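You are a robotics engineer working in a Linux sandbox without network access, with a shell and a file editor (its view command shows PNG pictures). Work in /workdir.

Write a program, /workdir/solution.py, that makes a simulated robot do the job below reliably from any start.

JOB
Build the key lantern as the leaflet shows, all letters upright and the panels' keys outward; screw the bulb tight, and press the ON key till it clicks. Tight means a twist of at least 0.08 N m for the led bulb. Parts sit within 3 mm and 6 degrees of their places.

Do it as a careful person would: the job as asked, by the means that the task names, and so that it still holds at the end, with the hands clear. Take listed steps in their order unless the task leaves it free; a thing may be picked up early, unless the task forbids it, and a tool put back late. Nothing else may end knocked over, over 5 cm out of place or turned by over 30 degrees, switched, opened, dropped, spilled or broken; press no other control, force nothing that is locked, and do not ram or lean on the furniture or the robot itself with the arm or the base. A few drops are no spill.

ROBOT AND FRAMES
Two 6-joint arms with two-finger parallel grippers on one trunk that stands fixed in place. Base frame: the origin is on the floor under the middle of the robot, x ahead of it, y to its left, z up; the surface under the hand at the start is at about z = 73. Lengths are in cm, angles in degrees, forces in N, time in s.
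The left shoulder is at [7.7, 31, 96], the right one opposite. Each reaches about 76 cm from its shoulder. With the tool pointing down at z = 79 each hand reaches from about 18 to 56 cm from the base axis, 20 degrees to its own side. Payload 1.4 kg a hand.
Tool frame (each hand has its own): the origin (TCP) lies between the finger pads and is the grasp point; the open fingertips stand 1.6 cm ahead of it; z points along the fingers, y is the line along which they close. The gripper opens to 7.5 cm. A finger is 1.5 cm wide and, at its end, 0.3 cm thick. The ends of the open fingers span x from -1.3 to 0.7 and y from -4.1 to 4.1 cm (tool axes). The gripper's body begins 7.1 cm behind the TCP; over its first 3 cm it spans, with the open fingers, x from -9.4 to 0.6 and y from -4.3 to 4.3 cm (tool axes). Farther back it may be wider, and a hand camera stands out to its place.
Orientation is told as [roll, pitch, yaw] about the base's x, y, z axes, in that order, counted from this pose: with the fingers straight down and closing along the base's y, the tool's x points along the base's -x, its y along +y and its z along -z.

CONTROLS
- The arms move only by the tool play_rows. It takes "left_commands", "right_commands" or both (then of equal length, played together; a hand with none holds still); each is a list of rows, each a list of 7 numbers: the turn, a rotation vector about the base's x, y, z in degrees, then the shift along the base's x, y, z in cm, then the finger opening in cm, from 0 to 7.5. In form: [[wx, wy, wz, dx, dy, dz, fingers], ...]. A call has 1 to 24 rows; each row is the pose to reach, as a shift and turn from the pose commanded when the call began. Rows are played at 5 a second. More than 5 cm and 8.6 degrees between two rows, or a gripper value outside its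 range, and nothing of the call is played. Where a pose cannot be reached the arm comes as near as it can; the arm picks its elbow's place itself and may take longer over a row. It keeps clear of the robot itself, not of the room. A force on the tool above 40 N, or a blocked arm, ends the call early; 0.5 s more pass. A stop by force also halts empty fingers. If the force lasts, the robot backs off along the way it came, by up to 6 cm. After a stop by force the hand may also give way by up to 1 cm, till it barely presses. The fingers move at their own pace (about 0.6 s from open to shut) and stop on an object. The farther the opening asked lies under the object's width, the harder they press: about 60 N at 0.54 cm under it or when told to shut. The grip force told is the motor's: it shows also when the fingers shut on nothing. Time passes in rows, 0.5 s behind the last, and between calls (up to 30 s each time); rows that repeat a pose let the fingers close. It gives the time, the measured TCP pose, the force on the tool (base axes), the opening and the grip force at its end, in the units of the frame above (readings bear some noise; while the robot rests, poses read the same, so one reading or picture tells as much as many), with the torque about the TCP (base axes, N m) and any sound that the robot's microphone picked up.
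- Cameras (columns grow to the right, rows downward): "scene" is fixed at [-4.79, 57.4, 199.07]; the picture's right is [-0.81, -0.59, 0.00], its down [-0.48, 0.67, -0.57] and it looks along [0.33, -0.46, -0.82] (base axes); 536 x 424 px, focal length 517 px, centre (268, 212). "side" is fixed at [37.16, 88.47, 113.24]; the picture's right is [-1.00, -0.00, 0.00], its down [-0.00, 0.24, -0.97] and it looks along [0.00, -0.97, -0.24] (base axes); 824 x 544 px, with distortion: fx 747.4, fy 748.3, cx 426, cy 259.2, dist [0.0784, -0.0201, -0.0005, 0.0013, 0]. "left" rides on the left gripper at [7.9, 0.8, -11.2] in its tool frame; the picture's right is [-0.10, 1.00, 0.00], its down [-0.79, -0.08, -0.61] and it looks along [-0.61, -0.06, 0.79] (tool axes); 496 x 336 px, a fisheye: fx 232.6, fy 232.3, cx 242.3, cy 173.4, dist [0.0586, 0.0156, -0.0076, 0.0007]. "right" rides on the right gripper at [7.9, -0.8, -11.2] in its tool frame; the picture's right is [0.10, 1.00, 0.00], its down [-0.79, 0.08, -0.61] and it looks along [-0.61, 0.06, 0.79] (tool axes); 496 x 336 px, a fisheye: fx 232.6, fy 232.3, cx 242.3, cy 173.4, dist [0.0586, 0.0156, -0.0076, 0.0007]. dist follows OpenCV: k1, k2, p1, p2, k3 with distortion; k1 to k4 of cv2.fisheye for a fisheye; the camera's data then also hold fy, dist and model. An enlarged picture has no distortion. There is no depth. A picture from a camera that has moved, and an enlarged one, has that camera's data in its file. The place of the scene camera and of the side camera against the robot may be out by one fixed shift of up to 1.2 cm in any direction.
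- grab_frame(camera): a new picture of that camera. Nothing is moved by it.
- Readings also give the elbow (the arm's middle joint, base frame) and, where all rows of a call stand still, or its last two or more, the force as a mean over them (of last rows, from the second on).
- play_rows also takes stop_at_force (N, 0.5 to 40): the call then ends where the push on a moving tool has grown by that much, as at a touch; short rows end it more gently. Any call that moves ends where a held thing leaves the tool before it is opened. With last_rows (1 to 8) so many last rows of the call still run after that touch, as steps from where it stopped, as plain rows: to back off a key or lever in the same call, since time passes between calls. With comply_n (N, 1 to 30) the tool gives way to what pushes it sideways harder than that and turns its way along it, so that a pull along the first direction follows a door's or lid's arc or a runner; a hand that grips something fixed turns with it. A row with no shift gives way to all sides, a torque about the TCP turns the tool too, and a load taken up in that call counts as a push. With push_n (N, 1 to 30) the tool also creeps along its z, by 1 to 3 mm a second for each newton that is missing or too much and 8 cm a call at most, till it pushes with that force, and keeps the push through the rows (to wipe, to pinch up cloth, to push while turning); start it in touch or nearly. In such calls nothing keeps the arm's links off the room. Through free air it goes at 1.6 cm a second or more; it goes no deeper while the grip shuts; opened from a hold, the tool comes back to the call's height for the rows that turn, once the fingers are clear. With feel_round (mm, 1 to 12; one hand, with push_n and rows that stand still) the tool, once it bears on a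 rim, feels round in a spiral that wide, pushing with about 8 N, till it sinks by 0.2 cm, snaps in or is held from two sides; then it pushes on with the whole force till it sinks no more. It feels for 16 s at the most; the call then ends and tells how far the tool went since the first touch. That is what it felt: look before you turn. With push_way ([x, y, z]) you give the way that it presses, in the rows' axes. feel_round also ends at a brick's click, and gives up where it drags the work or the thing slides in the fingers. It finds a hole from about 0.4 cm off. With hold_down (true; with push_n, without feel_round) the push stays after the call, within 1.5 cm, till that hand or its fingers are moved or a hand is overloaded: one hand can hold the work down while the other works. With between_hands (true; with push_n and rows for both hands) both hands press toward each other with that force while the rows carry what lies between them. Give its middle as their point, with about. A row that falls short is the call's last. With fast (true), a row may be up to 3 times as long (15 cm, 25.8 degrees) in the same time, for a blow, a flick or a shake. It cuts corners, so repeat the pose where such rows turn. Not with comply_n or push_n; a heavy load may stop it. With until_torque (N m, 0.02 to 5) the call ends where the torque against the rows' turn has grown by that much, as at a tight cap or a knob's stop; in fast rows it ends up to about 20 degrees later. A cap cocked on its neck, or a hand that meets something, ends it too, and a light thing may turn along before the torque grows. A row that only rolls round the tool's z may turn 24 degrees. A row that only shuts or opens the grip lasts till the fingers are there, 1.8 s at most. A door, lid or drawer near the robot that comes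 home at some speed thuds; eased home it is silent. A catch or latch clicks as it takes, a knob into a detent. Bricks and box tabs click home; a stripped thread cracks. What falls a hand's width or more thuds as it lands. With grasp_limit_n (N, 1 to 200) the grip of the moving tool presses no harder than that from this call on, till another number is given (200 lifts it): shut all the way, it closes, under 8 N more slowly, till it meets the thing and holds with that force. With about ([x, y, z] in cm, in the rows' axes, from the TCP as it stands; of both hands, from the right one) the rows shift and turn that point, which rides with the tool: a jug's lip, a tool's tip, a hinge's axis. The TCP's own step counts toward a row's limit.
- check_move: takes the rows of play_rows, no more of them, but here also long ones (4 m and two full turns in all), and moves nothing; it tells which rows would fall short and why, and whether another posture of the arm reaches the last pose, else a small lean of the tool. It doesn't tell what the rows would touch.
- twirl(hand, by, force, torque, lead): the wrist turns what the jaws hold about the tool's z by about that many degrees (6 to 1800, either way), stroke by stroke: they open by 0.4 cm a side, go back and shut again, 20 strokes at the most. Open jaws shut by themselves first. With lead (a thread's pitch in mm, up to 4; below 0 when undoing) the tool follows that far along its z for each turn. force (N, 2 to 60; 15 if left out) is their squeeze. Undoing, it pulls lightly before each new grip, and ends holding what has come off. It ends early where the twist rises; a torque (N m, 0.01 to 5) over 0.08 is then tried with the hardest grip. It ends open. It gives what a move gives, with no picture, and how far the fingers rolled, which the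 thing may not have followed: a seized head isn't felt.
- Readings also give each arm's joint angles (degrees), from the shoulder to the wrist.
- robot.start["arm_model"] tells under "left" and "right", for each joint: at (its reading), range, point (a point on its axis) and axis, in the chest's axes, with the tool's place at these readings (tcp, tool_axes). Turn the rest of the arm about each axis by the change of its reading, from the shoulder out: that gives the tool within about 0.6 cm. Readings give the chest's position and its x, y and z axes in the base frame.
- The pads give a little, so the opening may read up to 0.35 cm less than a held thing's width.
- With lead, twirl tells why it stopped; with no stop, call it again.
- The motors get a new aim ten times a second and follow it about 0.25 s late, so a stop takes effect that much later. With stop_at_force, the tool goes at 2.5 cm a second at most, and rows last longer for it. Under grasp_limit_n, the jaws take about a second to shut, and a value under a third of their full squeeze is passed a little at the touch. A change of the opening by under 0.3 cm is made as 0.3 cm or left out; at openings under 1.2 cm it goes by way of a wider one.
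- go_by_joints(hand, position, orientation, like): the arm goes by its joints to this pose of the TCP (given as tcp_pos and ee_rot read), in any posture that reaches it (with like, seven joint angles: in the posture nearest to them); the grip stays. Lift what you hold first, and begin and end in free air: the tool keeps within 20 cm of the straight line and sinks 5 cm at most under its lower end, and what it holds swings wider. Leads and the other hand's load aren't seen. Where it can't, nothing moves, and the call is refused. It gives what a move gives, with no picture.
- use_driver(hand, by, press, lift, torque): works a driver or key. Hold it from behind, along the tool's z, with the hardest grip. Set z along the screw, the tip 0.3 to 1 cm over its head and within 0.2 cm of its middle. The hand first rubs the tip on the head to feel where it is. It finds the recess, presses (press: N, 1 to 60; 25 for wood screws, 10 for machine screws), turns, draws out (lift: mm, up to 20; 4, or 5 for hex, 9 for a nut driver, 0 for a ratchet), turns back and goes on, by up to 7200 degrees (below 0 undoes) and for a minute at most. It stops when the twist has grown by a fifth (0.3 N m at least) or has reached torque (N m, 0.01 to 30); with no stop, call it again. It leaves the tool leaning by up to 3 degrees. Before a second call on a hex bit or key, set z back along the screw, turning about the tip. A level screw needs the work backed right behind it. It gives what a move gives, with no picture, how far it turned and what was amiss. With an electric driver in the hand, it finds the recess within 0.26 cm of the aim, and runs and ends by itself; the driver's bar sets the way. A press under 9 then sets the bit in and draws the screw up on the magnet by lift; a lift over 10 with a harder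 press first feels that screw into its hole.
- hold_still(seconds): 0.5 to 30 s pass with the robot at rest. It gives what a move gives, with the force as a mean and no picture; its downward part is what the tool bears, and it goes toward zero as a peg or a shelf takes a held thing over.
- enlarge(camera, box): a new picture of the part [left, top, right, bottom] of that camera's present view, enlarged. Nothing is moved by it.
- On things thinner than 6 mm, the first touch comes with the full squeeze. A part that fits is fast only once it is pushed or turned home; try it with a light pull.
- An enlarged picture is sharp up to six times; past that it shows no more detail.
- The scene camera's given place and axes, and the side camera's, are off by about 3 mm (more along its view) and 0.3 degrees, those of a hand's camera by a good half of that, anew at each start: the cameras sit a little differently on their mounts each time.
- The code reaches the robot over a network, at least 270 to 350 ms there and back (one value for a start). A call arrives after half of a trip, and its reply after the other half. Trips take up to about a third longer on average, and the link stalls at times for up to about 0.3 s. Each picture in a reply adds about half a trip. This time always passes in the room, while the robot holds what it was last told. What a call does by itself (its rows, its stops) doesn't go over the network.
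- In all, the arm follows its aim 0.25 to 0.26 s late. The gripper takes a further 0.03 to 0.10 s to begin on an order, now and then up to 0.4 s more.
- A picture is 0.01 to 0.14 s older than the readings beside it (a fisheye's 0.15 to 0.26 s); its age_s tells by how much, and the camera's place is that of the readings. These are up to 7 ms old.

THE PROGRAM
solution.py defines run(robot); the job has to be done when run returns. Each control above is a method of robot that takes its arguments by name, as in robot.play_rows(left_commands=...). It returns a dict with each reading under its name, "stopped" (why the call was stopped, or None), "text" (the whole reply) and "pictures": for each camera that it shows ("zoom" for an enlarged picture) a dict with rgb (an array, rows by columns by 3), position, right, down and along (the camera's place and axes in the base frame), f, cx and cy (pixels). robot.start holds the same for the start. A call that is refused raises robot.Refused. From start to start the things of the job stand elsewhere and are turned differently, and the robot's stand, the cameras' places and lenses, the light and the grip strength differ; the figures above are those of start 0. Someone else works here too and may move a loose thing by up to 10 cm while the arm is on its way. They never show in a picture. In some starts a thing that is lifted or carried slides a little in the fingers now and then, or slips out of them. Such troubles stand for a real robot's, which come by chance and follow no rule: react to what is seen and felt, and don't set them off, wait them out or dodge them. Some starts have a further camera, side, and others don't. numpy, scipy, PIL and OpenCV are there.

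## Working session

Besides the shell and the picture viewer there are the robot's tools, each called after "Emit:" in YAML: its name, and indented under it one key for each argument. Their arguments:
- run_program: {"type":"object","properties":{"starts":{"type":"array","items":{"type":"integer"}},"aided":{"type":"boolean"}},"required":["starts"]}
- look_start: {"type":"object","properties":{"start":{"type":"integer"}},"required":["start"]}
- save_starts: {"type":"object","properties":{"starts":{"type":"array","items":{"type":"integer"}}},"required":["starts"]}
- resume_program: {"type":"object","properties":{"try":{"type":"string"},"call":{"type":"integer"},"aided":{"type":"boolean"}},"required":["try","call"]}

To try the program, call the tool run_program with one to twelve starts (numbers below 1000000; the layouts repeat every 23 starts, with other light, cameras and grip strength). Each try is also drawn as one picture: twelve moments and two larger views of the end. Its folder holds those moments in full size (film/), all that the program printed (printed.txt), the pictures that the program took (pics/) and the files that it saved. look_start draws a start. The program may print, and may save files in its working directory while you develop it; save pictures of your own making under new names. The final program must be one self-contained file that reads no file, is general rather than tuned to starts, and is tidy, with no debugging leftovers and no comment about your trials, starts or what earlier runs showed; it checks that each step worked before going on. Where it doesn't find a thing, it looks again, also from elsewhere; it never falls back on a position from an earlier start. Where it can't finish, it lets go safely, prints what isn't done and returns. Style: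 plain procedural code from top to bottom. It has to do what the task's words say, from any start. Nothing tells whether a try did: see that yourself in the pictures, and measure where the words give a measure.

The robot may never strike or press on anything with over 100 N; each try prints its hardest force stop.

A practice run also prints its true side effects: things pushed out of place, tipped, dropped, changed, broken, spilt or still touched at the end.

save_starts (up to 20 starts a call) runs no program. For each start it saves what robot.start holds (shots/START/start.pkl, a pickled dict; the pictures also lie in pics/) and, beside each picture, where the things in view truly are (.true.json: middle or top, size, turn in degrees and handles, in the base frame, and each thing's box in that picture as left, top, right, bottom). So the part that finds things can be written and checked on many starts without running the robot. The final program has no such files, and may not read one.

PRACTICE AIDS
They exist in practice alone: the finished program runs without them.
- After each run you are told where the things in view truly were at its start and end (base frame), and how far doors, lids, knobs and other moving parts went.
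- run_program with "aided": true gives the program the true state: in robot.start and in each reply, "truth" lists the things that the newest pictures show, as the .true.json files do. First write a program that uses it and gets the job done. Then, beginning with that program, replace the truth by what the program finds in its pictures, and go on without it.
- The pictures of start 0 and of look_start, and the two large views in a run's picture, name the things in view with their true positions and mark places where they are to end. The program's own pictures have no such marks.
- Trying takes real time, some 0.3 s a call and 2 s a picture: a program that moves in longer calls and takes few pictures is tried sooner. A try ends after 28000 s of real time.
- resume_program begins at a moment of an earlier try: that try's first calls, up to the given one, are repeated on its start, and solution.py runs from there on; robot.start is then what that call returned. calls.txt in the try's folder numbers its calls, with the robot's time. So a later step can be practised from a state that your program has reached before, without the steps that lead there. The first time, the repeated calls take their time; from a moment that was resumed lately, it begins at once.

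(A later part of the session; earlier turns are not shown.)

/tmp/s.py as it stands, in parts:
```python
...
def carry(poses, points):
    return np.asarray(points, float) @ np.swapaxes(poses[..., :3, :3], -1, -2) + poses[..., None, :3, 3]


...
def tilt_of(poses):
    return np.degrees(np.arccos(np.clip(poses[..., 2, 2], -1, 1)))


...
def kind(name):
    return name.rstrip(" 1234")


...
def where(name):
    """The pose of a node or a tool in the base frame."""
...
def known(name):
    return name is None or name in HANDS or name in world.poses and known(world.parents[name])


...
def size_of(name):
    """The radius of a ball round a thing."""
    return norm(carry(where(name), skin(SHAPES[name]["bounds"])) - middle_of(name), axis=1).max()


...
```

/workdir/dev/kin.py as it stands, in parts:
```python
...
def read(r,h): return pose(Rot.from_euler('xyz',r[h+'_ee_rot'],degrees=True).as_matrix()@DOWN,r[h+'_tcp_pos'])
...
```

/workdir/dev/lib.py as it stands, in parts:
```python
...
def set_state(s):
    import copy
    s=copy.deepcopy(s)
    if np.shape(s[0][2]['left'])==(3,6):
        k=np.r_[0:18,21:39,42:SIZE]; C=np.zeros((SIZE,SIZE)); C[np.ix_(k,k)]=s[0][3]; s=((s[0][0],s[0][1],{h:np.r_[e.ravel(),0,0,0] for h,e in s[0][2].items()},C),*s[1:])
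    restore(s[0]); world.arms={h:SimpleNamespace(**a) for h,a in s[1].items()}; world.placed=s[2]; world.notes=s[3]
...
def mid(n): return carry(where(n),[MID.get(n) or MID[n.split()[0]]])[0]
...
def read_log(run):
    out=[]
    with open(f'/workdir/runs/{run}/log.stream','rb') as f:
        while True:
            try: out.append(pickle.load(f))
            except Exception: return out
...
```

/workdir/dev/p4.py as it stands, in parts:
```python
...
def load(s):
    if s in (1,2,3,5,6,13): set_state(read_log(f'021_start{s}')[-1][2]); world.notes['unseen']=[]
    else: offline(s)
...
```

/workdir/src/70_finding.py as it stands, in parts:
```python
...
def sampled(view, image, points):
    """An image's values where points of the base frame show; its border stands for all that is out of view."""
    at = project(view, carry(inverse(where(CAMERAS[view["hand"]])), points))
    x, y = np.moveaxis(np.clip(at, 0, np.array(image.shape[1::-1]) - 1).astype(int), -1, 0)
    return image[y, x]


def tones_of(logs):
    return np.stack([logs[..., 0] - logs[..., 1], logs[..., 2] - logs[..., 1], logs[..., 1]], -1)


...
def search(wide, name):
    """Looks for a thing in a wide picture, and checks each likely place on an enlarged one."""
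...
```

```bash
cd /workdir; cat src/95_job*; cat dev/main.py; cat dev/lib.py; cat dev/sub.py; cat dev/build.py
```

```text
# ---------------------------------------------------------------- the job

FASTENINGS = {"keycap": press_key, "bulb": screw_bulb}


def clear_off(name):
    """Sets aside the loose things that lean on a thing."""
    scene = scene_of([(where(name), bounds) for bounds in SHAPES[name]["bounds"]])
    for other in LOOSE:
        if other != name and known(other) and world.parents[other] is None and 3 < tilt_of(where(other)) % 90 < 87:
            points = carry(where(other), skin(SHAPES[other]["bounds"]))
            points = points[points[:, 2] > ground(points, name) + 0.5]
            if other != "bulb" and clearance(points, 0.0, scene) < 0.3:
                report("leans", other, None, name)
                move(other, SEATS[other], direct=False)


def recover(name, afresh):
    """After a mishap: looks for what a hand has lost, maybe puts a loose thing back, and looks anew at the step's things."""
    for hand in HANDS:
        for held in children(hand):
            if not gripping(hand, held):
                assume(held, *world.notes["origin"], 2, 0.2)
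                examine(held)
            elif held in LOOSE and afresh:
                put_back(hand, held)
    for thing in {"plinth", name}:
        if world.parents.get(thing) not in HANDS:
            examine(thing)


def persist(step, name, *arguments):
    """Tries a step until it has worked, and recovers from each mishap."""
    patience, mishaps = 10, 0
    while True:
        try:
            if mishaps:
                patience -= 3
                recover(name, mishaps % 2 == 0)
                patience += 2
            return step(name, *arguments)
        except Trouble:
            report("TROUBLE", name, None, str(sys.exc_info()[1]))
            if patience < 3:
                raise
            mishaps += 1


def place_plinth(name):
    """Moves the plinth to where the arms reach all its seats, unless it stands so already."""
    for _ in range(3):
        if world.parents[name] not in HANDS:
            world.notes["site"] = building_site()
            if np.allclose(world.notes["site"], where(name)):
                return
            clear_off(name)
            take(name, plan_pick(name, world.notes["site"][None]))
        site = world.notes["site"]
        put_down(world.parents[name], name, site, site)
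        if norm(where(name)[:2, 3] - site[:2, 3]) < 1.5 and abs(yaw_of(inverse(site) @ where(name))) < 8:
            return


def install(name, seats):
    """Brings a part into one of some seats by as many moves as it takes, and fastens it."""
    for _ in range(6):
        seat = seat_of(name, seats)
        if seat is not None:
            assume(name, "plinth", seat if name not in FASTENINGS else world.poses[name], 0.4, 0.05)
            FASTENINGS.get(name, lambda: None)()
            world.placed[name] = seat
            report("DONE", name)
            return
        if world.parents[name] not in HANDS:
            clear_off(name)
        hand = move(name, seats)
        if world.parents[name] == "plinth" and (glance(hand, name) < 0.5 or seat_of(name, seats) is None):
            examine(name)
        note("left", name, min(seats, key=lambda seat: np.abs(offsets(name, seat)).max()))
    raise Trouble(f"the {name} does not stay in its place")


def survey(_):
    """Finds all things, and looks closely how each lies."""
    find([*STANDING, *LOOSE])
    for name in ("plinth", *LOOSE):
        examine(name)
    read_posts()
    read_panels()


def build():
    fill_racks()
    persist(survey, "plinth")
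    report("SURVEYED")
    persist(place_plinth, "plinth")
    report("DONE", "plinth")
    assemble()


def assemble():
    for names in (["keycap"], ["bulb"], ["tube"], POSTS, PANELS, ["frame"], ["roof"]):
        seats = SEATS[kind(names[0])]
        if len(names) > 1:
            allowed = seats_allowed(names)
            for row, name in enumerate(names):
                allowed[row] &= [name not in world.placed or np.allclose(seat, world.placed[name]) for seat in seats]
            order = least_pairing(direct_costs(names, where("plinth")[None])[0], allowed)[0]
        for row, name in enumerate(names):
            if name not in world.placed:
                persist(install, name, seats[[order[row]]] if len(names) > 1 else seats)


def run(robot):
    wake_up(robot)
    try:
        build()
    except Trouble as trouble:
        missing = [name for name in (*LOOSE, *POSTS, *PANELS) if name not in world.placed]
        print(f"Stopped: {trouble}. Not done: {', '.join(missing)}.")
    for hand in HANDS:
        try:
            for name in children(hand):
                if gripping(hand, name):
                    put_back(hand, name)
            park(hand)
        except Trouble as trouble:
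            print(f"The {hand} hand is not clear: {trouble}.")
import sys,os; sys.path.insert(0,'/workdir/dev')
import lib
from lib import *
import traceback
def run(robot):
    resumed=begin(robot); t=time.process_time()
    try:
        if not resumed: build()
        else:
            if os.path.exists('/workdir/site'): persist(place_plinth,'plinth')
            assemble()
    except Trouble as e: print(e)
    except Exception: print(traceback.format_exc()[-400:])
    try:
        for h in HANDS: park(h)
    except Exception: print('no park')
    print('cpu',round(time.process_time()-t),'placed',len(world.placed))
"""Loads the program's parts into this module, with drawing helpers for development."""
import glob as _glob, os, sys, time, pickle, json
from PIL import Image
for _f in sorted(_glob.glob(os.environ.get('SRC','/workdir/src')+'/*.py')): exec(compile(open(_f).read(),_f,'exec'),globals())
np.set_printoptions(precision=2,suppress=True,linewidth=220)
def overlay(view,names=None,k=1.5):
    im=cv2.resize(view['rgb'],None,fx=k,fy=k,interpolation=cv2.INTER_CUBIC)
    for n in names or things():
        P,D,_=edge_samples(view,n)
        if not len(P): continue
        at,no,_=imaged(view,in_camera(view,n),P,D); off,sure=nearest_edges(view,at,no,3)
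        for u,nn,o,s in zip(at,no,off,sure):
            t=nn[::-1]*(1,-1)*1.5
            cv2.line(im,tuple(int(v) for v in ((u-t)*k-.5)*16),tuple(int(v) for v in ((u+t)*k-.5)*16),(0,255,0) if s>.4 and abs(o)<1.5 else (0,80,255),1,cv2.LINE_AA,4)
    return im
def sheet(ims,cols=3,path='/workdir/m.png',labels=None):
    h=max(m.shape[0] for m in ims); w=max(m.shape[1] for m in ims); W=np.zeros((h*((len(ims)+cols-1)//cols),w*min(cols,len(ims)),3),np.uint8)
    for i,m in enumerate(ims):
        W[i//cols*h:i//cols*h+m.shape[0],i%cols*w:i%cols*w+m.shape[1]]=m
        if labels: cv2.putText(W,str(labels[i]),(i%cols*w+3,i//cols*h+14),0,.5,(0,255,255),1,cv2.LINE_AA)
    Image.fromarray(W).save(path)
def remake(v):
    return {**v,'image':cv2.GaussianBlur(8*np.sqrt(v['rgb'].astype(np.float32)+4),(0,0),1.0),'maps':{}}
def slim(v): return {k:x for k,x in v.items() if k not in('image','maps','colours')}
def state():
    import copy
    arms={h:{k:(v if k!='lens' else {**v,'rgb':np.broadcast_to(np.uint8(0),v['rgb'].shape[:2]+(0,))}) for k,v in vars(a).items()} for h,a in world.arms.items()}
    return copy.deepcopy((snapshot(),arms,world.placed,{k:v for k,v in world.notes.items() if k!='reply'}))
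def set_state(s):
    import copy
    s=copy.deepcopy(s)
    if np.shape(s[0][2]['left'])==(3,6):
        k=np.r_[0:18,21:39,42:SIZE]; C=np.zeros((SIZE,SIZE)); C[np.ix_(k,k)]=s[0][3]; s=((s[0][0],s[0][1],{h:np.r_[e.ravel(),0,0,0] for h,e in s[0][2].items()},C),*s[1:])
    restore(s[0]); world.arms={h:SimpleNamespace(**a) for h,a in s[1].items()}; world.placed=s[2]; world.notes=s[3]
TRUE={'plinth':'plinth','post board':'post board','panel board':'panel board','keycap':'keycap','bulb':'bulb','tube':'tube','frame':'frame','roof':'roof'}
def layout_truth(s):
    th=[]
    for s2 in (s%23,s%23+23):
        for f in _glob.glob(f'/workdir/shots/{s2}/pics/*.true.json'):
            for t in json.load(open(f))['things']:
                if not any(u['name']==t['name'] and norm(np.subtract(u['centre'],t['centre']))<2 for u in th): th.append(t)
    return th
MID={'plinth':(0,-1.6,-.5),'post board':(0,0,.6),'panel board':(0,0,1.0),'keycap':(0,0,.68),'frame':(0,0,.6),'roof':(0,0,.85),'tube':(0,0,0),'bulb':(0,0,-1.1),'post':(0,0,5.15),'panel':(0,-.5,5.5)}
def mid(n): return carry(where(n),[MID.get(n) or MID[n.split()[0]]])[0]
def true_pose(n,t): return shift(*t['centre'])@turn(z=t['yaw'])@shift(*-np.array(MID.get(n) or MID[n.split()[0]]))
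LOG=[]
def report(tag,name=None,view=None,info=None):
    """development log: every call of report() is stripped from the final program"""
    r=world.notes.get('reply',{}); LOG.append((f'{tag} {name}',slim(view) if view else None,state(),info,r.get('t'),r.get('truth')))
    with open('log.txt','a') as f: print('%3d c%s t=%.0f'%(len(LOG)-1,world.notes.get('calls'),r.get('t',0)),tag,name or '',np.array(info) if isinstance(info,list) and info and isinstance(info[0],float) else info if info is not None else '',file=f)
    with open('log.stream','ab') as f: pickle.dump(LOG[-1],f)
    LOG[-1]=None
def read_log(run):
    out=[]
    with open(f'/workdir/runs/{run}/log.stream','rb') as f:
        while True:
            try: out.append(pickle.load(f))
            except Exception: return out
class Counted:
    """the robot, counting calls as calls.txt does"""
    def __init__(s,r,n=0): s.__dict__.update(r=r,n=n,start=r.start,Refused=r.Refused)
    def __getattr__(s,k):
        def f(**a):
            s.n+=1; world.notes['calls']=s.n; r=getattr(s.r,k)(**a)
            with open('texts.txt','a') as o: print(s.n,k,{x:y for x,y in a.items() if 'commands' not in x},[len(y) for x,y in a.items() if 'commands' in x],' | '.join(l for l in r.get('text','').split('\n') if not any(w in l for w in('joint angles','elbow','chest','truth')))[:900],file=o)
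            return r
        return f
def begin(robot):
    """wakes up, or takes the state of an earlier run (resume.txt: 'run logindex') when resumed"""
    if robot.start['t']<0.5: wake_up(Counted(robot)); return False
    for line in open('/workdir/resume.txt'):
        run,i=line.split()
        if run.split('start')[1]==os.getcwd().split('start')[1].split('_')[0]: break
    e=read_log(run)[int(i)]; set_state(e[2]); world.notes.setdefault("heard",""); world.notes["red"]=PANELS[1:3]; world.robot=Counted(robot,world.notes['calls']); world.notes['reply']=robot.start
    return True
def sub(f,a,b,n=1):
    import glob
    f=glob.glob('/workdir/src/'+f+'*')[0] if f[0].isdigit() else f
    s=open(f).read(); assert a in s,(f,a); open(f,'w').write(s.replace(a,b) if n==0 else s.replace(a,b,n))
def put(f,name,text):
    """replaces a top-level function (text '' deletes it)"""
    import glob,re
    f=glob.glob('/workdir/src/'+f+'*')[0]; s=open(f).read(); i=s.index('def '+name+'('); m=re.search(r'\n\n\n(?=\S)',s[i:]); j=i+m.end() if m else len(s)
    open(f,'w').write((s[:i]+(text.strip('\n')+'\n\n\n' if text else '')+s[j:]).rstrip('\n')+'\n')
"""src/*.py -> solution.py without the development log"""
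import ast,glob,re,sys,collections
text='\n\n'.join(open(f).read().strip('\n')+'\n' for f in sorted(glob.glob('/workdir/src/*.py')))
drop=set()
for n in ast.walk(ast.parse(text)):
    if isinstance(n,ast.Expr) and isinstance(n.value,ast.Call) and getattr(n.value.func,'id','') in('report','note'): drop|=set(range(n.lineno,n.end_lineno+1))
    if isinstance(n,ast.FunctionDef) and n.name=='note': drop|=set(range(n.lineno,n.end_lineno+3))
text=''.join(l for i,l in enumerate(text.splitlines(True),1) if i not in drop)
tree=ast.parse(text); open(sys.argv[1] if len(sys.argv)>1 else '/workdir/solution.py','w').write(text)
loads=collections.Counter(n.id for n in ast.walk(tree) if isinstance(n,ast.Name) and isinstance(n.ctx,ast.Load))
for n in tree.body:
    names=[n.name] if isinstance(n,(ast.FunctionDef,ast.ClassDef)) else [m.id for m in ast.walk(n) if isinstance(m,ast.Name) and isinstance(m.ctx,ast.Store)] if isinstance(n,ast.Assign) else []
    for m in names:
        if not loads[m] and m!='run': print('unused',m)
    if isinstance(n,ast.FunctionDef):
        L={m.id for m in ast.walk(n) if isinstance(m,ast.Name) and isinstance(m.ctx,ast.Load)}
        S={m.id for m in ast.walk(n) if isinstance(m,ast.Name) and isinstance(m.ctx,ast.Store)}|{a.arg for a in n.args.args}|{h.name for h in ast.walk(n) if isinstance(h,ast.ExceptHandler) and h.name}
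        if S-L-{'_'}: print('unused in',n.name,S-L-{'_'})
import builtins
known={n.id for n in ast.walk(tree) if isinstance(n,ast.Name) and isinstance(n.ctx,ast.Store)}|{n.name for n in ast.walk(tree) if isinstance(n,(ast.FunctionDef,ast.ClassDef,ast.ExceptHandler))}|{n.arg for n in ast.walk(tree) if isinstance(n,ast.arg)}|{(a.asname or a.name) for n in ast.walk(tree) if isinstance(n,(ast.Import,ast.ImportFrom)) for a in n.names}|set(dir(builtins))
print('undefined',set(loads)-known,'lines',text.count('\n'),'long',sum(len(l)>130 for l in text.splitlines()))
```

```bash
cd /workdir; ls runs | tail -70 | tr '\n' ' '; cat dev/mv.py; cat dev/sum.py; grep -h "TROUBLE" runs/03[2-7]*/log.txt | sed 's/.*TROUBLE//' | sed 's/[0-9]//g' | sort | uniq -c | sort -rn | head -50; grep -l "left the tool\|leaves the tool\|thud\|slip" runs/03[2-7]*/texts.txt
```

```text
021_start1 021_start13 021_start14 021_start15 021_start19 021_start2 021_start22 021_start3 021_start5 021_start6 021_start7 022_start0 022_start3 022_start5 023_start0 024_start0 025_start0 026_start3 027_start3 028_start3 029_start1 029_start2 029_start5 029_start8 030_start5 031_start2 032_start115 032_start116 032_start117 032_start119 032_start120 032_start121 032_start122 032_start123 032_start124 032_start125 033_start138 033_start139 033_start142 033_start143 034_start141 034_start144 035_start141 035_start142 035_start143 035_start144 035_start145 035_start146 035_start147 035_start148 036_start149 036_start150 036_start151 036_start152 036_start153 036_start154 036_start155 036_start156 037_start174 037_start175 037_start176 037_start180 037_start181 037_start182 037_start183 037_start184 037_start185 037_start186 037_start188 037_start189 from lib import *
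import glob
# mv.py PREFIX : true moves of plinth and boards between log entries
for r in sorted(glob.glob('/workdir/runs/%s*'%sys.argv[1])):
    r=os.path.basename(r); last={}; out=[]
    for i,e in enumerate(read_log(r)):
        for t in e[5] or []:
            n=t['name']
            if any(w in n for w in sys.argv[2:] or ('plinth','board')):
                p=np.r_[t['centre'][:2],t['yaw']/8]
                if n in last and norm((p-last[n]+22.5)%45-22.5)>.6: out.append('%s@%d[%s] %s'%(n[-11:],i,e[0],(((p-last[n]+22.5)%45-22.5)*(1,1,8)).round(1)))
                last[n]=p
    print(r,*out,sep='\n   ')
"""sum.py RUNPREFIX: one block for each start"""
import sys,glob,re
for d in sorted(glob.glob(f'/workdir/runs/{sys.argv[1]}_start*'),key=lambda d:int(d.split('start')[1])):
    L=open(d+'/log.txt').read().splitlines(); s=int(d.split('start')[1])
    c=lambda w:sum(f' {w} ' in l for l in L)
    print(s,f'L{s%23}',*L[-1].split()[:3],'done',c('DONE'),'plans',c('plan'),'hover',c('hover'),'nudged',c('nudged'),'2nd',c('second'),'regrip',c('regrip'),'|',open(d+'/printed.txt').read().strip().splitlines()[-1][:80] if open(d+'/printed.txt').read().strip() else '')
    T=[l for l in L if 'TROUBLE' in l]
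    for l in T[:int(sys.argv[2]) if len(sys.argv)>2 else 4]: print('     ',l.replace('TROUBLE ','')[:110])
     28  panel  no way to bring the panel  to its place
     21  keycap no way to bring the keycap to its place
     16  tube no way to bring the tube to its place
     13  panel  cannot find the panel 
     10  bulb no way to bring the bulb to its place
      7  keycap the right hand finds no place for the keycap
      7  keycap the ON key has not clicked
      6  panel  the left hand finds no place for the panel 
      5  keycap the keycap is not as it was
      4  tube the tube is not as it was
      3  tube the left hand finds no place for the tube
      3  tube cannot find the tube
      3  plinth the plinth is not as it was
      2  panel  the panel  does not go into its place
      2  keycap the right arm cannot reach
      2  bulb the left arm was stopped: out of reach
      2  bulb the left arm cannot reach
      2  bulb the fingers missed the bulb
      2  bulb the bulb is not tight
      1  tube the plinth is not as it was
      1  tube the left arm was stopped: stopped in row  (left hand): the held thing left the tool; the commanded pose is now the measured one
      1  tube the left arm cannot reach
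      1  roof the roof is not as it was
      1  post  the right arm was stopped: stopped in row  (right hand): the force on the tool passed its limit at  N (the readings are from after the stop); the commanded pose is now the measured one
      1  plinth the right camera finds no place to look from
      1  panel  the right arm was stopped: stopped in row  (right hand): the arm was blocked; the commanded pose is now the measured one
      1  panel  the plinth is not as it was
      1  panel  the left arm was stopped: stopped in row  (left hand): the held thing left the tool; the commanded pose is now the measured one
      1  panel  cannot find the plinth
      1  keycap the right camera finds no place to look from
      1  keycap the right arm was stopped: stopped in row  (right hand): the force on the tool passed its limit at  N (the readings are from after the stop); the commanded pose is now the measured one
      1  keycap the left hand finds no place for the keycap
      1  keycap the fingers missed the keycap
      1  frame the right arm was stopped: stopped in row  (right hand): the force on the tool passed its limit at  N (the readings are from after the stop); the commanded pose is now the measured one
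      1  frame the fingers missed the frame
      1  bulb the bulb does not go into its place
runs/032_start117/texts.txt
runs/033_start142/texts.txt
runs/037_start174/texts.txt
```

```bash
cd /workdir; for r in 032_start117 033_start142 037_start174; do echo $r; grep -n "left the tool\|thud\|slip" runs/$r/texts.txt | cut -c1-420; done; grep -h "heard" runs/03[2-7]*/texts.txt | sed 's/.*heard/heard/' | cut -c1-60 | sed 's/[0-9]//g' | sort | uniq -c; ls runs/037_start174; cat runs/037_start174/log.txt | sed -n '/DONE bulb/,$p' | head -30; cd dev; python3 mv.py 03 plinth board | head -120
```

```text
032_start117
424:424 play_rows {} [5] t: 857.1 | left_tcp_pos: [36.27, 32.34, 88.88] | left_ee_rot: [-3.7, -26.2, 82.9] | left_force: [-0.5, 0.3, -1.8] | left_torque: [-0.01, -0.06, 0.04] | left_gripper_width: 0.0 | left_grip_force: 36.0 | right_tcp_pos: [20.58, -48.89, 99.73] | right_ee_rot: [-1.1, -13.0, -47.2] | right_force: [-0.2, 0.1, 0.3] | right_torque: [0.02, 0.02, 0.01] | right_gripper_width: 3.43 | right_grip_force: 0.1
033_start142
293:293 play_rows {} [3] t: 559.7 | left_tcp_pos: [37.46, 0.72, 79.23] | left_ee_rot: [1.9, 1.7, 73.0] | left_force: [0.8, 0.5, 1.4] | left_torque: [0.01, 0.03, -0.03] | left_gripper_width: 5.16 | left_grip_force: 0.1 | right_tcp_pos: [21.46, -46.1, 100.1] | right_ee_rot: [-1.3, -7.7, -53.6] | right_force: [0.2, -0.8, 0.8] | right_torque: [0.0, 0.0, -0.01] | right_gripper_width: 7.5 | right_grip_force: 0.0 | left joi
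298:298 play_rows {'until_torque': 0.25} [5] t: 572.5 | left_tcp_pos: [38.5, -0.9, 79.03] | left_ee_rot: [-2.5, -4.3, -52.2] | left_force: [0.1, -0.2, -0.3] | left_mean force: [3.26, -2.91, -0.52] | left_torque: [-0.03, -0.01, 0.01] | left_gripper_width: 0.0 | left_grip_force: 11.3 | right_tcp_pos: [21.48, -46.09, 100.11] | right_ee_rot: [-1.2, -7.7, -53.5] | right_force: [-0.9, 0.2, 0.3] | right_mean force: [-0.04, 
037_start174
254:254 play_rows {} [7] t: 499.6 | left_tcp_pos: [35.35, 25.62, 84.86] | left_ee_rot: [-13.3, -32.1, 43.3] | left_force: [0.7, -0.6, -0.3] | left_torque: [0.01, 0.02, -0.01] | left_gripper_width: 1.29 | left_grip_force: 0.0 | right_tcp_pos: [21.64, -48.54, 100.34] | right_ee_rot: [4.2, -13.2, -50.9] | right_force: [-0.4, 0.7, -0.3] | right_torque: [-0.01, 0.0, 0.02] | right_gripper_width: 5.15 | right_grip_force: 0.
     37 heard: snap
      1 heard: snap | stops so far: , the hardest at  N
      1 heard: thud
      1 heard: thud | stopped in row  (left hand): the held thing l
calls.txt
film
film.png
log.stream
log.txt
pics
printed.txt
solution.py
texts.txt
119 c241 t=475 DONE bulb 
120 c241 t=475 plan tube ('left', 17, 12, 32)
121 c246 t=486 refit tube [ 0.95  1.   26.57 25.14 24.15]
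122 c250 t=491 refit tube [ 0.96  1.   27.2  25.64 24.64]
123 c253 t=497 closed tube [ 4.9  -0.16  0.06  0.04 -0.28 -0.29 -0.01]
124 c256 t=502 TROUBLE tube the left arm was stopped: stopped in row 5 (left hand): the held thing left the tool; the commanded pose is now the measured one
125 c259 t=505 identify tube [ 0.68 10.33  1.  ]
126 c261 t=510 identify tube [ 0.29 -5.79  1.  ]
127 c263 t=510 identify tube [ 0.15 -6.39  0.  ]
128 c265 t=520 wide left 
129 c267 t=523 wide left 
130 c269 t=526 wide left 
131 c271 t=530 wide left 
132 c275 t=539 wide right 
133 c276 t=539 identify tube [  0.   -17.65   0.  ]
134 c278 t=543 wide right 
135 c280 t=546 wide right 
136 c282 t=550 wide right 
137 c285 t=559 wide left 
138 c287 t=562 wide left 
139 c289 t=565 wide left 
140 c291 t=568 wide left 
141 c294 t=577 wide right 
142 c295 t=577 identify tube [  0.   -14.83   0.  ]
143 c296 t=577 identify tube [ 0.85 12.66  0.  ]
144 c298 t=583 wide right 
145 c299 t=583 identify tube [ 0.17 -7.41  0.  ]
146 c300 t=583 identify tube [ 0.42 -0.67  0.  ]
147 c302 t=588 wide right 
148 c304 t=592 wide right 
030_start5
031_start2
032_start115
   tern plinth@31[refit plinth] [-4.4  0.1 75. ]
032_start116
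   tern plinth@47[refit plinth] [-0.3  0.  -7. ]
   tern plinth@48[refit plinth] [ -4.2   4.6 115. ]
   panel board@244[closed panel 4] [ 0.1 -0.3  6. ]
   panel board@245[refit panel 4] [-0.6  0.2  2. ]
032_start117
   tern plinth@40[refit plinth] [-0.3 -0.3 -7. ]
   tern plinth@41[refit plinth] [  -8.7    3.  -137. ]
032_start119
   tern plinth@50[refit plinth] [-0.6  0.4  0. ]
   tern plinth@51[refit plinth] [ -12.3    2.7 -140. ]
032_start120
   tern plinth@67[refit plinth] [-0.6 -0.3  0. ]
   tern plinth@68[refit plinth] [ -11.1    3.5 -125. ]
032_start121
   tern plinth@39[refit plinth] [ -6.    6.2 123. ]
   tern plinth@40[identify plinth] [0.7 0.2 0. ]
032_start122
   tern plinth@35[refit plinth] [-0.6 -0.2  0. ]
   tern plinth@36[refit plinth] [-10.1   4.   93. ]
032_start123
   tern plinth@36[refit plinth] [-0.5 -0.4  0. ]
   tern plinth@37[refit plinth] [  -5.2    3.1 -131. ]
032_start124
   tern plinth@71[refit plinth] [ 0.1  0.1 -7. ]
   tern plinth@72[refit plinth] [-7.6  6.5 54. ]
032_start125
   tern plinth@35[refit plinth] [-5.9  3.9  0. ]
   tern plinth@43[refit plinth] [-3.9  2.5 39. ]
   tern plinth@44[identify plinth] [ 0.6 -0.2 -8. ]
033_start138
   tern plinth@37[refit plinth] [ -5.5   2.1 163. ]
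033_start139
   tern plinth@47[refit plinth] [ 0.2 -0.3  8. ]
   tern plinth@48[refit plinth] [-4.5  3.9 84. ]
   tern plinth@49[identify plinth] [ 0.6  0.1 -1. ]
   panel board@303[closed panel 4] [ 0.1 -0.4  4. ]
   panel board@304[refit panel 4] [-0.5 -0.3  2. ]
033_start142
   tern plinth@44[refit plinth] [-0.5  0.3 -8. ]
   tern plinth@45[refit plinth] [-11.6  -0.7 -49. ]
033_start143
   tern plinth@52[refit plinth] [ -10.7    3.1 -130. ]Traceback (most recent call last):
  File "/workdir/dev/mv.py", line 6, in <module>
    for i,e in enumerate(read_log(r)):
                         ~~~~~~~~^^^
  File "/workdir/dev/lib.py", line 55, in read_log
    with open(f'/workdir/runs/{run}/log.stream','rb') as f:
         ~~~~^^^^^^^^^^^^^^^^^^^^^^^^^^^^^^^^^^^^^^^^
FileNotFoundError: [Errno 2] No such file or directory: '/workdir/runs/034_start141/log.stream'
```

```bash
cd /workdir; cat dev/t.py | head -20; python3 dev/t.py 032_start117 415 426 left | cut -c1-260; grep -n "c41[0-9]\|c42[0-9]" runs/032_start117/log.txt; python3 dev/t.py 037_start174 250 256 left | cut -c1-260; cat runs/034_start144/printed.txt; grep -c . runs/034_start144/calls.txt
```

```text
import sys,re
# t.py RUN from to hand : compact call texts
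run,a,b=sys.argv[1],int(sys.argv[2]),int(sys.argv[3]); h=sys.argv[4] if len(sys.argv)>4 else None
for l in open(f'/workdir/runs/{run}/texts.txt'):
    n=int(l.split()[0])
    if a<=n<=b:
        parts=l.strip().split(' | ')
        if 'enlarge' in parts[0] or 'grab_frame' in parts[0]: print(n,'pic'); continue
        o={'left':'right_','right':'left_'}.get(h,'zzz')
        print(' '.join(p.replace(f'{h}_','') for p in parts if not p.startswith(o)).replace('play_rows ','').replace(', ',' ').replace('gripper_width','w').replace('grip_force','gf').replace('tcp_pos','p').replace('ee_rot','r')[:260])
415 {} [24] t: 843.3 p: [20.22 48.59 100.62] r: [1.2 -15.0 46.6] force: [0.2 0.3 1.0] torque: [0.02 -0.01 0.0] w: 6.17 gf: 0.0 right joints allow a turn about the tool's z of: [130.0 -120.0]
416 {} [4] t: 845.0 p: [20.21 48.59 100.62] r: [1.2 -15.0 46.6] force: [0.3 -0.2 0.0] torque: [0.04 0.0 -0.01] w: 6.17 gf: 0.0 right joints allow a turn about the tool's z of: [130.0 -120.0]
417 {} [4] t: 846.7 p: [30.59 40.41 93.48] r: [3.9 -15.5 63.7] force: [0.1 -0.2 0.3] torque: [-0.01 0.06 -0.05] w: 6.17 gf: 0.0 left joints allow a turn about the tool's z of: [170.0 -70.0]
418 {} [4] t: 848.4 p: [35.96 32.06 88.37] r: [-2.3 -25.5 81.4] force: [0.5 0.5 2.0] torque: [-0.02 0.06 -0.02] w: 2.04 gf: 0.0 left joints allow a turn about the tool's z of: [210.0 -30.0]
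419 pic
420 {} [3] t: 850.8 p: [36.07 32.39 86.92] r: [-2.5 -26.0 82.9] force: [0.0 -0.8 1.1] torque: [-0.01 0.03 -0.01] w: 2.04 gf: 0.1 left joints allow a turn about the tool's z of: [210.0 -30.0]
421 pic
422 {} [4] t: 853.4 p: [36.02 32.29 84.67] r: [-2.4 -26.0 82.3] force: [-0.4 -1.0 0.3] torque: [-0.01 -0.03 0.05] w: 2.04 gf: 0.1 left joints allow a turn about the tool's z of: [210.0 -30.0]
423 {'grasp_limit_n': 50} [4] t: 855.1 p: [36.12 32.32 84.68] r: [-2.8 -26.0 82.4] force: [0.8 -1.1 0.2] mean force: [0.31 -0.05 0.3] torque: [0.02 -0.01 0.0] w: 0.31 gf: 50.6 left joints allow a turn about the tool's z of: [210.0 -30.0]
424 {} [5] t: 857.1 p: [36.27 32.34 88.88] r: [-3.7 -26.2 82.9] force: [-0.5 0.3 -1.8] torque: [-0.01 -0.06 0.04] w: 0.0 gf: 36.0 left joints allow a turn about the tool's z of: [210.0 -30.0] stopped in row 5 (left hand): the held thing left the tool; the comm
425 go_by_joints {'hand': 'left' 'position': [36.25515841220403 32.349084701580395 88.88125150677152] 'orientation': [-3.681843751926049 -26.183809067214966 82.88779642968633]} [] t: 858.3 p: [36.2 32.33 88.84] r: [-3.6 -26.1 82.8] force: [-0.2 0.2 -0.9] torqu
426 {} [8] t: 860.7 p: [20.65 49.09 100.66] r: [1.6 -15.3 46.6] force: [0.5 0.0 -0.5] torque: [0.03 -0.02 0.05] w: 0.0 gf: 36.4 left joints allow a turn about the tool's z of: [120.0 -130.0]
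198:197 c410 t=831 sunk post 4 [ 0.24  0.16 -0.09  0.38 -0.13  0.12]
199:198 c414 t=836 refit post 4 [ 0.85  1.   48.1  45.72 43.94]
200:199 c414 t=836 left post 4 [ 0.21  0.01 -0.11  0.05 -0.21  0.45]
201:200 c414 t=836 DONE post 4 
202:201 c414 t=836 plan panel 1 ('left', 12, 25, False)
203:202 c419 t=848 refit panel 1 [ 0.73  1.   28.17 27.6  26.5 ]
204:203 c421 t=851 refit panel 1 [ 0.76  1.   31.31 29.12 28.34]
205:204 c423 t=855 closed panel 1 [ 0.31  0.11 -0.04  0.02  0.07 -0.01  0.2 ]
206:205 c425 t=858 TROUBLE panel 1 the left arm was stopped: stopped in row 5 (left hand): the held thing left the tool; the commanded pose is now the measured one
207:206 c429 t=865 wide right 
250 pic
251 {} [4] t: 493.4 p: [34.72 25.69 80.21] r: [-11.7 -31.2 42.4] force: [-0.2 0.8 1.3] torque: [0.02 0.05 -0.04] w: 7.25 gf: 0.1 left joints allow a turn about the tool's z of: [180.0 -70.0]
252 {'grasp_limit_n': 25} [4] t: 495.0 p: [34.91 25.68 80.32] r: [-12.2 -31.4 42.7] force: [-0.8 1.7 1.0] mean force: [-0.16 0.08 0.18] torque: [-0.01 0.0 0.0] w: 4.97 gf: 3.3 left joints allow a turn about the tool's z of: [180.0 -70.0]
253 {'grasp_limit_n': 25} [4] t: 496.6 p: [34.93 25.69 80.33] r: [-12.2 -31.4 42.7] force: [-0.5 -0.7 -0.2] mean force: [-0.68 0.36 -0.28] torque: [0.06 0.0 0.01] w: 4.9 gf: 22.5 left joints allow a turn about the tool's z of: [180.0 -70.0]
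254 {} [7] t: 499.6 p: [35.35 25.62 84.86] r: [-13.3 -32.1 43.3] force: [0.7 -0.6 -0.3] torque: [0.01 0.02 -0.01] w: 1.29 gf: 0.0 left joints allow a turn about the tool's z of: [180.0 -70.0] heard: thud stopped in row 5 (left hand): the held thing left the to
255 go_by_joints {'hand': 'left' 'position': [35.357180150376394 25.621692301856626 84.85605418531767] 'orientation': [-13.313028759972795 -32.09600513525639 43.3134283213279]} [] t: 500.6 p: [35.35 25.63 84.85] r: [-13.3 -32.1 43.3] force: [0.8 0.1 -0.1] torq
256 go_by_joints {'hand': 'right' 'position': [21.642600310296025 -48.55685810875015 100.34782647862359] 'orientation': [4.190028827816882 -13.2188995279439 -50.87840497360534]} [] t: 501.6 p: [35.35 25.63 84.85] r: [-13.3 -32.1 43.3] force: [-0.2 0.2 -0.3] to
Stopped: cannot find the bulb. Not done: bulb, tube, frame, roof, post 1, post 2, post 3, post 4, panel 1, panel 2, panel 3, panel 4.
348
```

```bash
cd /workdir; python3 - <<'E'
import glob,re
# slides: refits while held with large scale
for d in sorted(glob.glob('runs/03[5-7]_start*')):
    L=open(d+'/log.txt').read().splitlines()
    out=[]
    for i,l in enumerate(L):
        m=re.search(r'refit (\w+ ?\d?) \[ *([-\d.]+) +([-\d.]+)',l)
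        if m and float(m[3])>1: out.append(f"{m[1].strip()}:{m[3][:-1]}@{i}")
    print(d[5:],len(out),' '.join(out)[:230])
E
```

```text
035_start141 12 plinth:12@37 plinth:12@39 keycap:12@50 keycap:4@69 bulb:12@82 bulb:4@90 post 2:4@147 post 2:4@152 post 4:4@179 panel 3:12@264 panel 3:4@265 frame:4@329
035_start142 11 plinth:12@38 keycap:4@63 keycap:4@66 bulb:4@95 bulb:4@106 bulb:4@114 post 1:4@145 post 1:4@153 post 1:4@161 post 2:4@172 post 4:4@210
035_start143 7 keycap:4@82 keycap:12@85 bulb:4@94 bulb:12@119 bulb:4@123 tube:4@145 tube:12@156
035_start144 16 keycap:4@47 keycap:4@56 bulb:12@78 bulb:12@95 post 1:4@119 post 1:4@134 post 2:12@138 post 3:4@154 post 3:4@176 post 4:12@205 post 4:12@215 panel 1:4@240 panel 1:4@250 panel 2:12@288 panel 2:4@289 panel 4:4@477
035_start145 14 keycap:12@49 keycap:12@58 keycap:12@77 bulb:4@92 bulb:4@102 bulb:12@111 bulb:12@117 bulb:4@123 post 4:4@215 post 4:4@217 panel 4:4@311 frame:4@328 frame:12@340 roof:12@356
035_start146 19 plinth:4@38 keycap:4@43 keycap:4@54 bulb:4@71 bulb:12@84 bulb:4@93 bulb:12@128 post 2:4@174 post 4:4@209 post 4:4@210 post 4:4@212 panel 3:4@280 panel 4:4@304 panel 4:12@307 panel 4:4@309 panel 4:12@314 panel 4:12@325 panel 4:12@3
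035_start147 15 keycap:4@57 keycap:4@59 keycap:4@71 bulb:4@84 bulb:4@89 bulb:4@104 bulb:4@106 post 1:12@147 post 2:12@164 panel 1:12@221 panel 4:4@283 panel 4:12@286 panel 4:4@291 panel 4:4@298 frame:12@352
035_start148 15 keycap:4@45 keycap:4@58 bulb:4@66 bulb:12@69 bulb:12@88 bulb:4@90 bulb:12@116 post 2:4@164 post 2:4@166 post 3:4@179 post 4:12@196 post 4:4@210 post 4:4@213 panel 3:4@265 panel 4:12@309
036_start149 10 keycap:12@46 keycap:4@55 bulb:12@85 bulb:12@87 bulb:4@101 post 2:4@149 post 2:4@150 panel 1:12@197 panel 2:4@241 panel 4:4@270
036_start150 12 keycap:4@50 keycap:12@56 bulb:4@70 bulb:4@73 bulb:12@104 bulb:12@113 post 1:4@145 post 1:4@148 post 2:12@161 post 3:4@177 panel 2:4@251 frame:4@322
036_start151 16 keycap:4@44 keycap:4@45 keycap:12@47 keycap:4@49 keycap:12@50 keycap:4@56 bulb:4@90 bulb:4@96 bulb:4@105 bulb:4@110 bulb:12@117 bulb:4@118 bulb:12@121 bulb:4@122 bulb:4@125 bulb:4@130
036_start152 0 
036_start153 0 
036_start154 14 keycap:12@45 keycap:12@58 keycap:4@70 bulb:4@98 bulb:4@103 bulb:12@106 bulb:4@111 bulb:4@116 bulb:4@117 bulb:4@128 post 2:4@193 post 3:4@206 post 4:4@225 panel 1:4@238
036_start155 10 plinth:12@36 keycap:12@41 keycap:12@65 bulb:12@100 bulb:12@102 bulb:4@112 post 2:4@151 post 3:4@167 panel 2:4@232 roof:4@329
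036_start156 24 keycap:12@42 keycap:12@82 keycap:12@102 keycap:4@116 keycap:4@136 keycap:4@153 keycap:4@164 keycap:12@170 keycap:4@181 keycap:4@184 keycap:12@187 keycap:12@198 keycap:4@217 keycap:4@218 keycap:4@223 keycap:4@227 bulb:12@251 bulb:1
037_start174 4 keycap:12@64 bulb:4@75 bulb:12@85 bulb:4@113
037_start175 18 plinth:12@38 plinth:12@43 plinth:12@44 keycap:12@51 keycap:12@57 keycap:12@73 keycap:12@77 keycap:12@115 bulb:12@131 bulb:4@132 bulb:12@134 bulb:12@136 bulb:4@141 bulb:4@142 bulb:4@145 bulb:4@164 bulb:4@170 post 4:4@250
037_start176 26 keycap:12@68 keycap:4@80 keycap:12@84 bulb:4@95 bulb:4@105 bulb:4@109 bulb:4@131 bulb:4@133 tube:4@152 post 1:12@168 post 1:12@179 post 2:12@187 post 2:4@188 post 2:4@193 post 4:4@219 post 4:12@228 post 4:4@238 post 4:12@242 post 
037_start180 0 
037_start181 20 plinth:12@42 plinth:4@46 plinth:12@50 keycap:4@61 bulb:12@84 bulb:4@94 bulb:12@121 tube:4@129 tube:12@137 tube:12@143 post 1:12@181 post 2:4@185 post 2:4@186 post 3:4@201 post 4:12@218 post 4:4@220 post 4:4@229 panel 1:12@236 pane
037_start182 9 keycap:4@42 keycap:12@47 keycap:12@56 bulb:4@83 bulb:4@87 bulb:12@97 post 1:12@150 post 2:12@163 post 3:4@170
037_start183 13 keycap:12@52 keycap:4@59 bulb:12@90 bulb:12@106 post 2:4@146 post 2:4@147 post 3:4@162 post 3:4@168 post 3:4@191 post 4:4@245 panel 1:4@269 panel 4:4@342 roof:4@371
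037_start184 21 keycap:12@42 keycap:4@56 keycap:4@60 bulb:4@71 bulb:4@74 bulb:4@76 bulb:12@85 bulb:4@98 post 1:4@122 post 1:12@134 post 2:4@138 post 2:12@144 post 2:4@147 post 3:4@157 post 4:4@173 post 4:4@179 panel 1:12@190 panel 3:4@261 panel 3
037_start185 13 tube:12@40 plinth:4@49 keycap:4@54 bulb:4@84 bulb:4@114 tube:12@125 tube:4@127 post 1:4@143 post 2:4@157 post 4:4@189 panel 1:12@206 panel 3:4@253 panel 4:12@291
037_start186 28 plinth:4@39 plinth:4@40 keycap:12@68 keycap:12@84 keycap:4@86 keycap:12@93 keycap:12@95 keycap:12@103 keycap:12@106 keycap:12@114 keycap:4@116 keycap:4@119 keycap:12@139 keycap:4@141 keycap:4@144 keycap:4@147 keycap:4@165 keycap:4
037_start188 13 keycap:4@47 keycap:12@52 keycap:12@54 keycap:4@58 keycap:12@61 keycap:4@63 keycap:4@68 keycap:4@95 bulb:4@132 post 2:4@170 post 3:4@187 post 4:4@202 panel 4:12@296
037_start189 17 keycap:4@52 keycap:4@61 keycap:12@65 bulb:4@77 bulb:4@78 bulb:4@80 bulb:4@82 bulb:12@87 bulb:4@98 bulb:12@107 bulb:4@109 bulb:4@111 post 2:12@175 post 2:4@178 panel 1:4@224 panel 1:4@247 panel 2:4@251
```

```bash
cd /workdir/dev; cat > idn.py <<'E'
from lib import *
import glob
rows=[]
for r in sorted(glob.glob('/workdir/runs/03[5-7]*')):
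    r=os.path.basename(r)
    for i,e in enumerate(read_log(r)):
        if e[0].startswith('identify') and e[3][0]>0.55:
            n=e[0][9:]; set_state(e[2])
            if not known(n): continue
            for h in HANDS:
                if not hasattr(world.arms[h],'table'): world.arms[h].table=BRIGHT_TABLE
            T=[t for t in e[5] or [] if kind(n).split()[-1] in t['name'] and (n in t['name'] or n not in STANDING)]
            d=min([norm(mid(n)-t['centre']) for t in T] or [99]) if n!='leaflet' else 0
            v=e[1]; pts=carry(where(n),SHAPES[n]['spots'][0][2])
            tones=tones_of(np.log(sampled(v,v['rgb'],pts)+8.0)-world.arms[v['hand']].table)
            rows.append((r,i,n,e[3][0],e[3][1],d,np.median(tones,0),size_of(n),tilt_of(where(n))))
pickle.dump(rows,open('/tmp/idn.pkl','wb'))
for n in ('tube','bulb','keycap','frame','roof','plinth'):
    R=[x for x in rows if x[2]==n]; G=[x for x in R if x[5]<2.5]; B=[x for x in R if x[5]>=2.5]
    print(n,len(G),'q',np.percentile([x[3] for x in G],[0,5,25,50]),'ev',np.percentile([x[4] for x in G],[0,5,25,50]),'green',np.percentile([x[6][2] for x in G],[0,5,50,100]),'red',np.percentile([x[6][0] for x in G],[0,5,50,100]),'blue',np.percentile([x[6][1] for x in G],[0,5,50,100]))
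    for x in B[:14]: print('    bad',x[0],x[1],'q %.2f ev %.1f d %.1f'%x[3:6],x[6],round(x[8]))
E
python3 idn.py
```

```text
tube 72 q [0.59 0.76 0.86 0.94] ev [ 6.84 11.62 19.66 24.38] green [-1.14 -0.23 -0.05  0.24] red [-0.16 -0.14 -0.11 -0.05] blue [0.16 0.17 0.19 0.25]
    bad 035_start143 15 q 0.58 ev 6.6 d 2.8 [-0.08  0.18 -0.08] 59
    bad 035_start143 26 q 0.57 ev 6.3 d 2.5 [-0.08  0.17 -0.08] 69
    bad 035_start143 158 q 0.60 ev 7.9 d 35.6 [ 0.02 -0.   -0.04] 96
    bad 035_start143 159 q 0.59 ev 7.2 d 35.7 [ 0.03 -0.   -0.08] 88
    bad 035_start143 163 q 0.63 ev 7.5 d 37.2 [ 0.03  0.   -0.28] 89
    bad 037_start174 125 q 0.68 ev 10.3 d 106.7 [-0.13  0.14 -0.91] 68
    bad 037_start174 143 q 0.85 ev 12.7 d 147.2 [ 0.04 -0.02 -0.11] 49
    bad 037_start174 152 q 0.56 ev 6.0 d 140.8 [-0.03  0.02  0.04] 48
    bad 037_start174 198 q 0.81 ev 11.7 d 147.6 [-0.03  0.    0.03] 47
    bad 037_start174 249 q 0.57 ev 5.5 d 160.0 [-0.   -0.    0.02] 43
    bad 037_start176 18 q 0.58 ev 6.8 d 20.2 [-0.02  0.06  0.1 ] 53
    bad 037_start181 131 q 0.63 ev 9.1 d 6.9 [-0.15  0.11 -0.48] 65
    bad 037_start181 132 q 0.68 ev 12.1 d 6.5 [-0.14  0.1  -0.45] 96
    bad 037_start181 133 q 0.55 ev 5.3 d 4.2 [-0.15  0.12 -0.51] 82
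bulb 76 q [0.72 0.77 0.81 0.83] ev [3.37 4.99 6.56 7.06] green [-1.21 -0.05  0.16  0.31] red [-0.19 -0.16 -0.12 -0.05] blue [0.09 0.14 0.19 0.25]
    bad 035_start145 10 q 0.59 ev 1.2 d 14.2 [-0.11  0.18 -0.54] 9
    bad 035_start145 11 q 0.60 ev 1.2 d 14.7 [-0.14  0.2   0.07] 9
    bad 036_start154 10 q 0.60 ev 1.3 d 30.5 [ 0.05 -0.05 -0.25] 66
keycap 104 q [0.62 0.71 0.77 0.8 ] ev [3.55 5.52 6.56 7.56] green [-1.71 -1.4  -0.66 -0.25] red [0.11 0.38 0.59 1.04] blue [-0.22  0.03  0.12  0.16]
    bad 037_start176 13 q 0.57 ev 2.7 d 44.0 [-0.11  0.18  0.26] 50
frame 58 q [0.67 0.72 0.75 0.78] ev [17.5  32.35 37.11 41.03] green [-0.99 -0.96 -0.63 -0.32] red [0.03 0.06 0.1  0.25] blue [-0.03 -0.01  0.07  0.11]
roof 61 q [0.55 0.61 0.69 0.77] ev [ 3.49 11.5  23.19 28.78] green [-0.64 -0.39 -0.21  0.1 ] red [0.07 0.08 0.11 0.17] blue [-0.22 -0.22 -0.16 -0.08]
plinth 155 q [0.65 0.7  0.77 0.8 ] ev [13.32 40.69 54.18 59.85] green [-0.97 -0.71 -0.55 -0.31] red [-0.06  0.07  0.11  0.19] blue [0.   0.03 0.06 0.11]
    bad 035_start142 1 q 0.84 ev 61.9 d 3.2 [ 0.18  0.02 -0.78] 0
    bad 036_start153 1 q 0.65 ev 30.1 d 3.8 [ 0.09  0.05 -0.53] 0
    bad 037_start181 1 q 1.00 ev 3.0 d 6.6 [ 0.19 -0.02 -0.65] 0
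```

```bash
cd /workdir/dev; python3 - <<'E'
import pickle,numpy as np
np.set_printoptions(precision=2,suppress=True)
R=pickle.load(open('/tmp/idn.pkl','rb'))
for x in R:
    if x[2]=='tube' and x[5]<2.5 and (x[6][2]<-0.2 or x[3]<0.8): print(x[0],x[1],'q %.2f ev %.1f d %.1f'%x[3:6],x[6],round(x[8]))
    if x[2]=='bulb' and x[5]<2.5 and (x[6][2]<-0.1): print('bulb',x[0],x[1],'q %.2f ev %.1f d %.1f'%x[3:6],x[6],round(x[8]))
E
cat w.py; cat r9.py; cat r8.py
```

```text
035_start142 13 q 0.84 ev 9.2 d 2.4 [-0.11  0.21 -1.14] 90
035_start143 17 q 0.60 ev 6.8 d 0.5 [-0.1   0.18  0.12] 54
035_start143 51 q 0.76 ev 15.9 d 0.1 [-0.09  0.18  0.02] 59
035_start143 141 q 0.64 ev 10.1 d 0.1 [-0.09  0.18  0.01] 62
035_start147 37 q 0.93 ev 25.1 d 0.2 [-0.12  0.2  -0.21] 1
035_start148 23 q 0.95 ev 26.7 d 0.2 [-0.09  0.19 -0.21] 0
036_start149 10 q 0.97 ev 16.7 d 0.4 [-0.1   0.21 -0.2 ] 0
036_start155 21 q 0.94 ev 26.2 d 0.6 [-0.12  0.21 -0.23] 0
bulb 037_start174 13 q 0.88 ev 7.8 d 0.9 [-0.05  0.11 -0.16] 73
037_start174 27 q 0.89 ev 22.8 d 0.5 [-0.05  0.19 -0.26] 13
037_start175 10 q 0.97 ev 16.4 d 0.4 [-0.1   0.2  -0.22] 0
037_start176 23 q 0.78 ev 17.1 d 0.8 [-0.1   0.17  0.16] 90
bulb 037_start181 14 q 0.83 ev 4.1 d 0.5 [-0.08  0.23 -1.21] 77
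037_start181 18 q 0.98 ev 28.3 d 0.5 [-0.08  0.19 -0.27] 0
037_start181 27 q 0.95 ev 26.3 d 0.6 [-0.11  0.2  -0.22] 0
037_start183 26 q 0.96 ev 27.0 d 0.5 [-0.08  0.2  -0.24] 0
bulb 037_start184 22 q 0.84 ev 7.3 d 0.2 [-0.11  0.19 -0.18] 61
037_start189 23 q 0.75 ev 16.2 d 0.3 [-0.13  0.2   0.2 ] 58
037_start189 27 q 0.59 ev 7.5 d 0.3 [-0.13  0.19  0.21] 61
from lib import *
# usage: w.py RUNPREFIX COLS SCALE start:idx ...
ims=[];lab=[];C={}
for a in sys.argv[4:]:
    s,ii=a.split(':'); r=f'{sys.argv[1]}_start{s}'; L=C.setdefault(r,None) or read_log(r); C[r]=L
    for i in ii.split(','):
        n,v,st=L[int(i)][:3]
        if v is None: continue
        set_state(st); k=float(sys.argv[3])
        ims.append(overlay(remake(v),k=k) if not os.environ.get('RAW') else cv2.resize(v['rgb'],None,fx=k,fy=k,interpolation=cv2.INTER_AREA)); lab.append(f'{s}:{i} {n}')
sheet(ims,int(sys.argv[2]),labels=lab)
from lib import *
import lib
lib.report=lambda *a:print('   ',a[0],a[1],a[3]) if len(a)>3 else 0
for a in sys.argv[1:]:
    r,i,n=a.split(':'); L=read_log(r); set_state(L[int(i)][2]); t=time.process_time()
    if n in('keycap',): lay_down(n); print(where(n)[:3,3])
    for k in range(3):
        try: plan_pick(n,where('plinth')@SEATS[kind(n)])
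        except Trouble as e: print(a,e)
    print(a,round(time.process_time()-t))
from lib import *
import lib
lib.report=lambda *a:None
def why(n):
    G=GRIPS[kind(n)]
    print(n,'at',where(n)[:3,3],'axis',where(n)[:3,2])
    for h in HANDS:
        T=where(n)@products(G.poses,G.leans); q,m=reach(h,T); q2,m2=reach(h,shift(z=RISES[kind(n)][0])@T); lik=(np.abs(T[:,2,1])<.56)&(T[:,2,2]<-.05); ok=(np.minimum(m,m2)>2)&lik
        if not ok.any(): print(h,'unreachable',np.minimum(m,m2)[lik].max().round(),m[lik].max().round()); continue
        names=['room']+[x for x in things() if x!=n]; R=[]
        for o in names:
            sc=scene_of(ROOM if o=='room' else [(where(o),b) for b in SHAPES[o]['bounds']])
            c,rad=arm_balls(h,q[ok],G.width+2*G.gaps[-1]); R.append(clearance(c,rad*1.12,sc))
        R=np.array(R)
        for b in np.argsort(-R.min(0))[:3]: print(h,'n=%d best %.2f by %s tilt %.0f margin %.0f'%(ok.sum(),R.min(0)[b],names[R[:,b].argmin()],tilt_of(T[ok][b]@DOWN),np.minimum(m,m2)[ok][b]))
        print(h,'takings',np.sort(takings(n,h,obstacles(None,[n]))[0])[:6])
if __name__=='__main__':
  for a in sys.argv[1:]:
    r,i,n=a.split(':'); L=read_log(r); set_state(L[int(i)][2]); why(n)
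    print('truth',[t for e in L[:int(i)+1] if e[5] for t in e[5] if n in t['name']][-1:])
```

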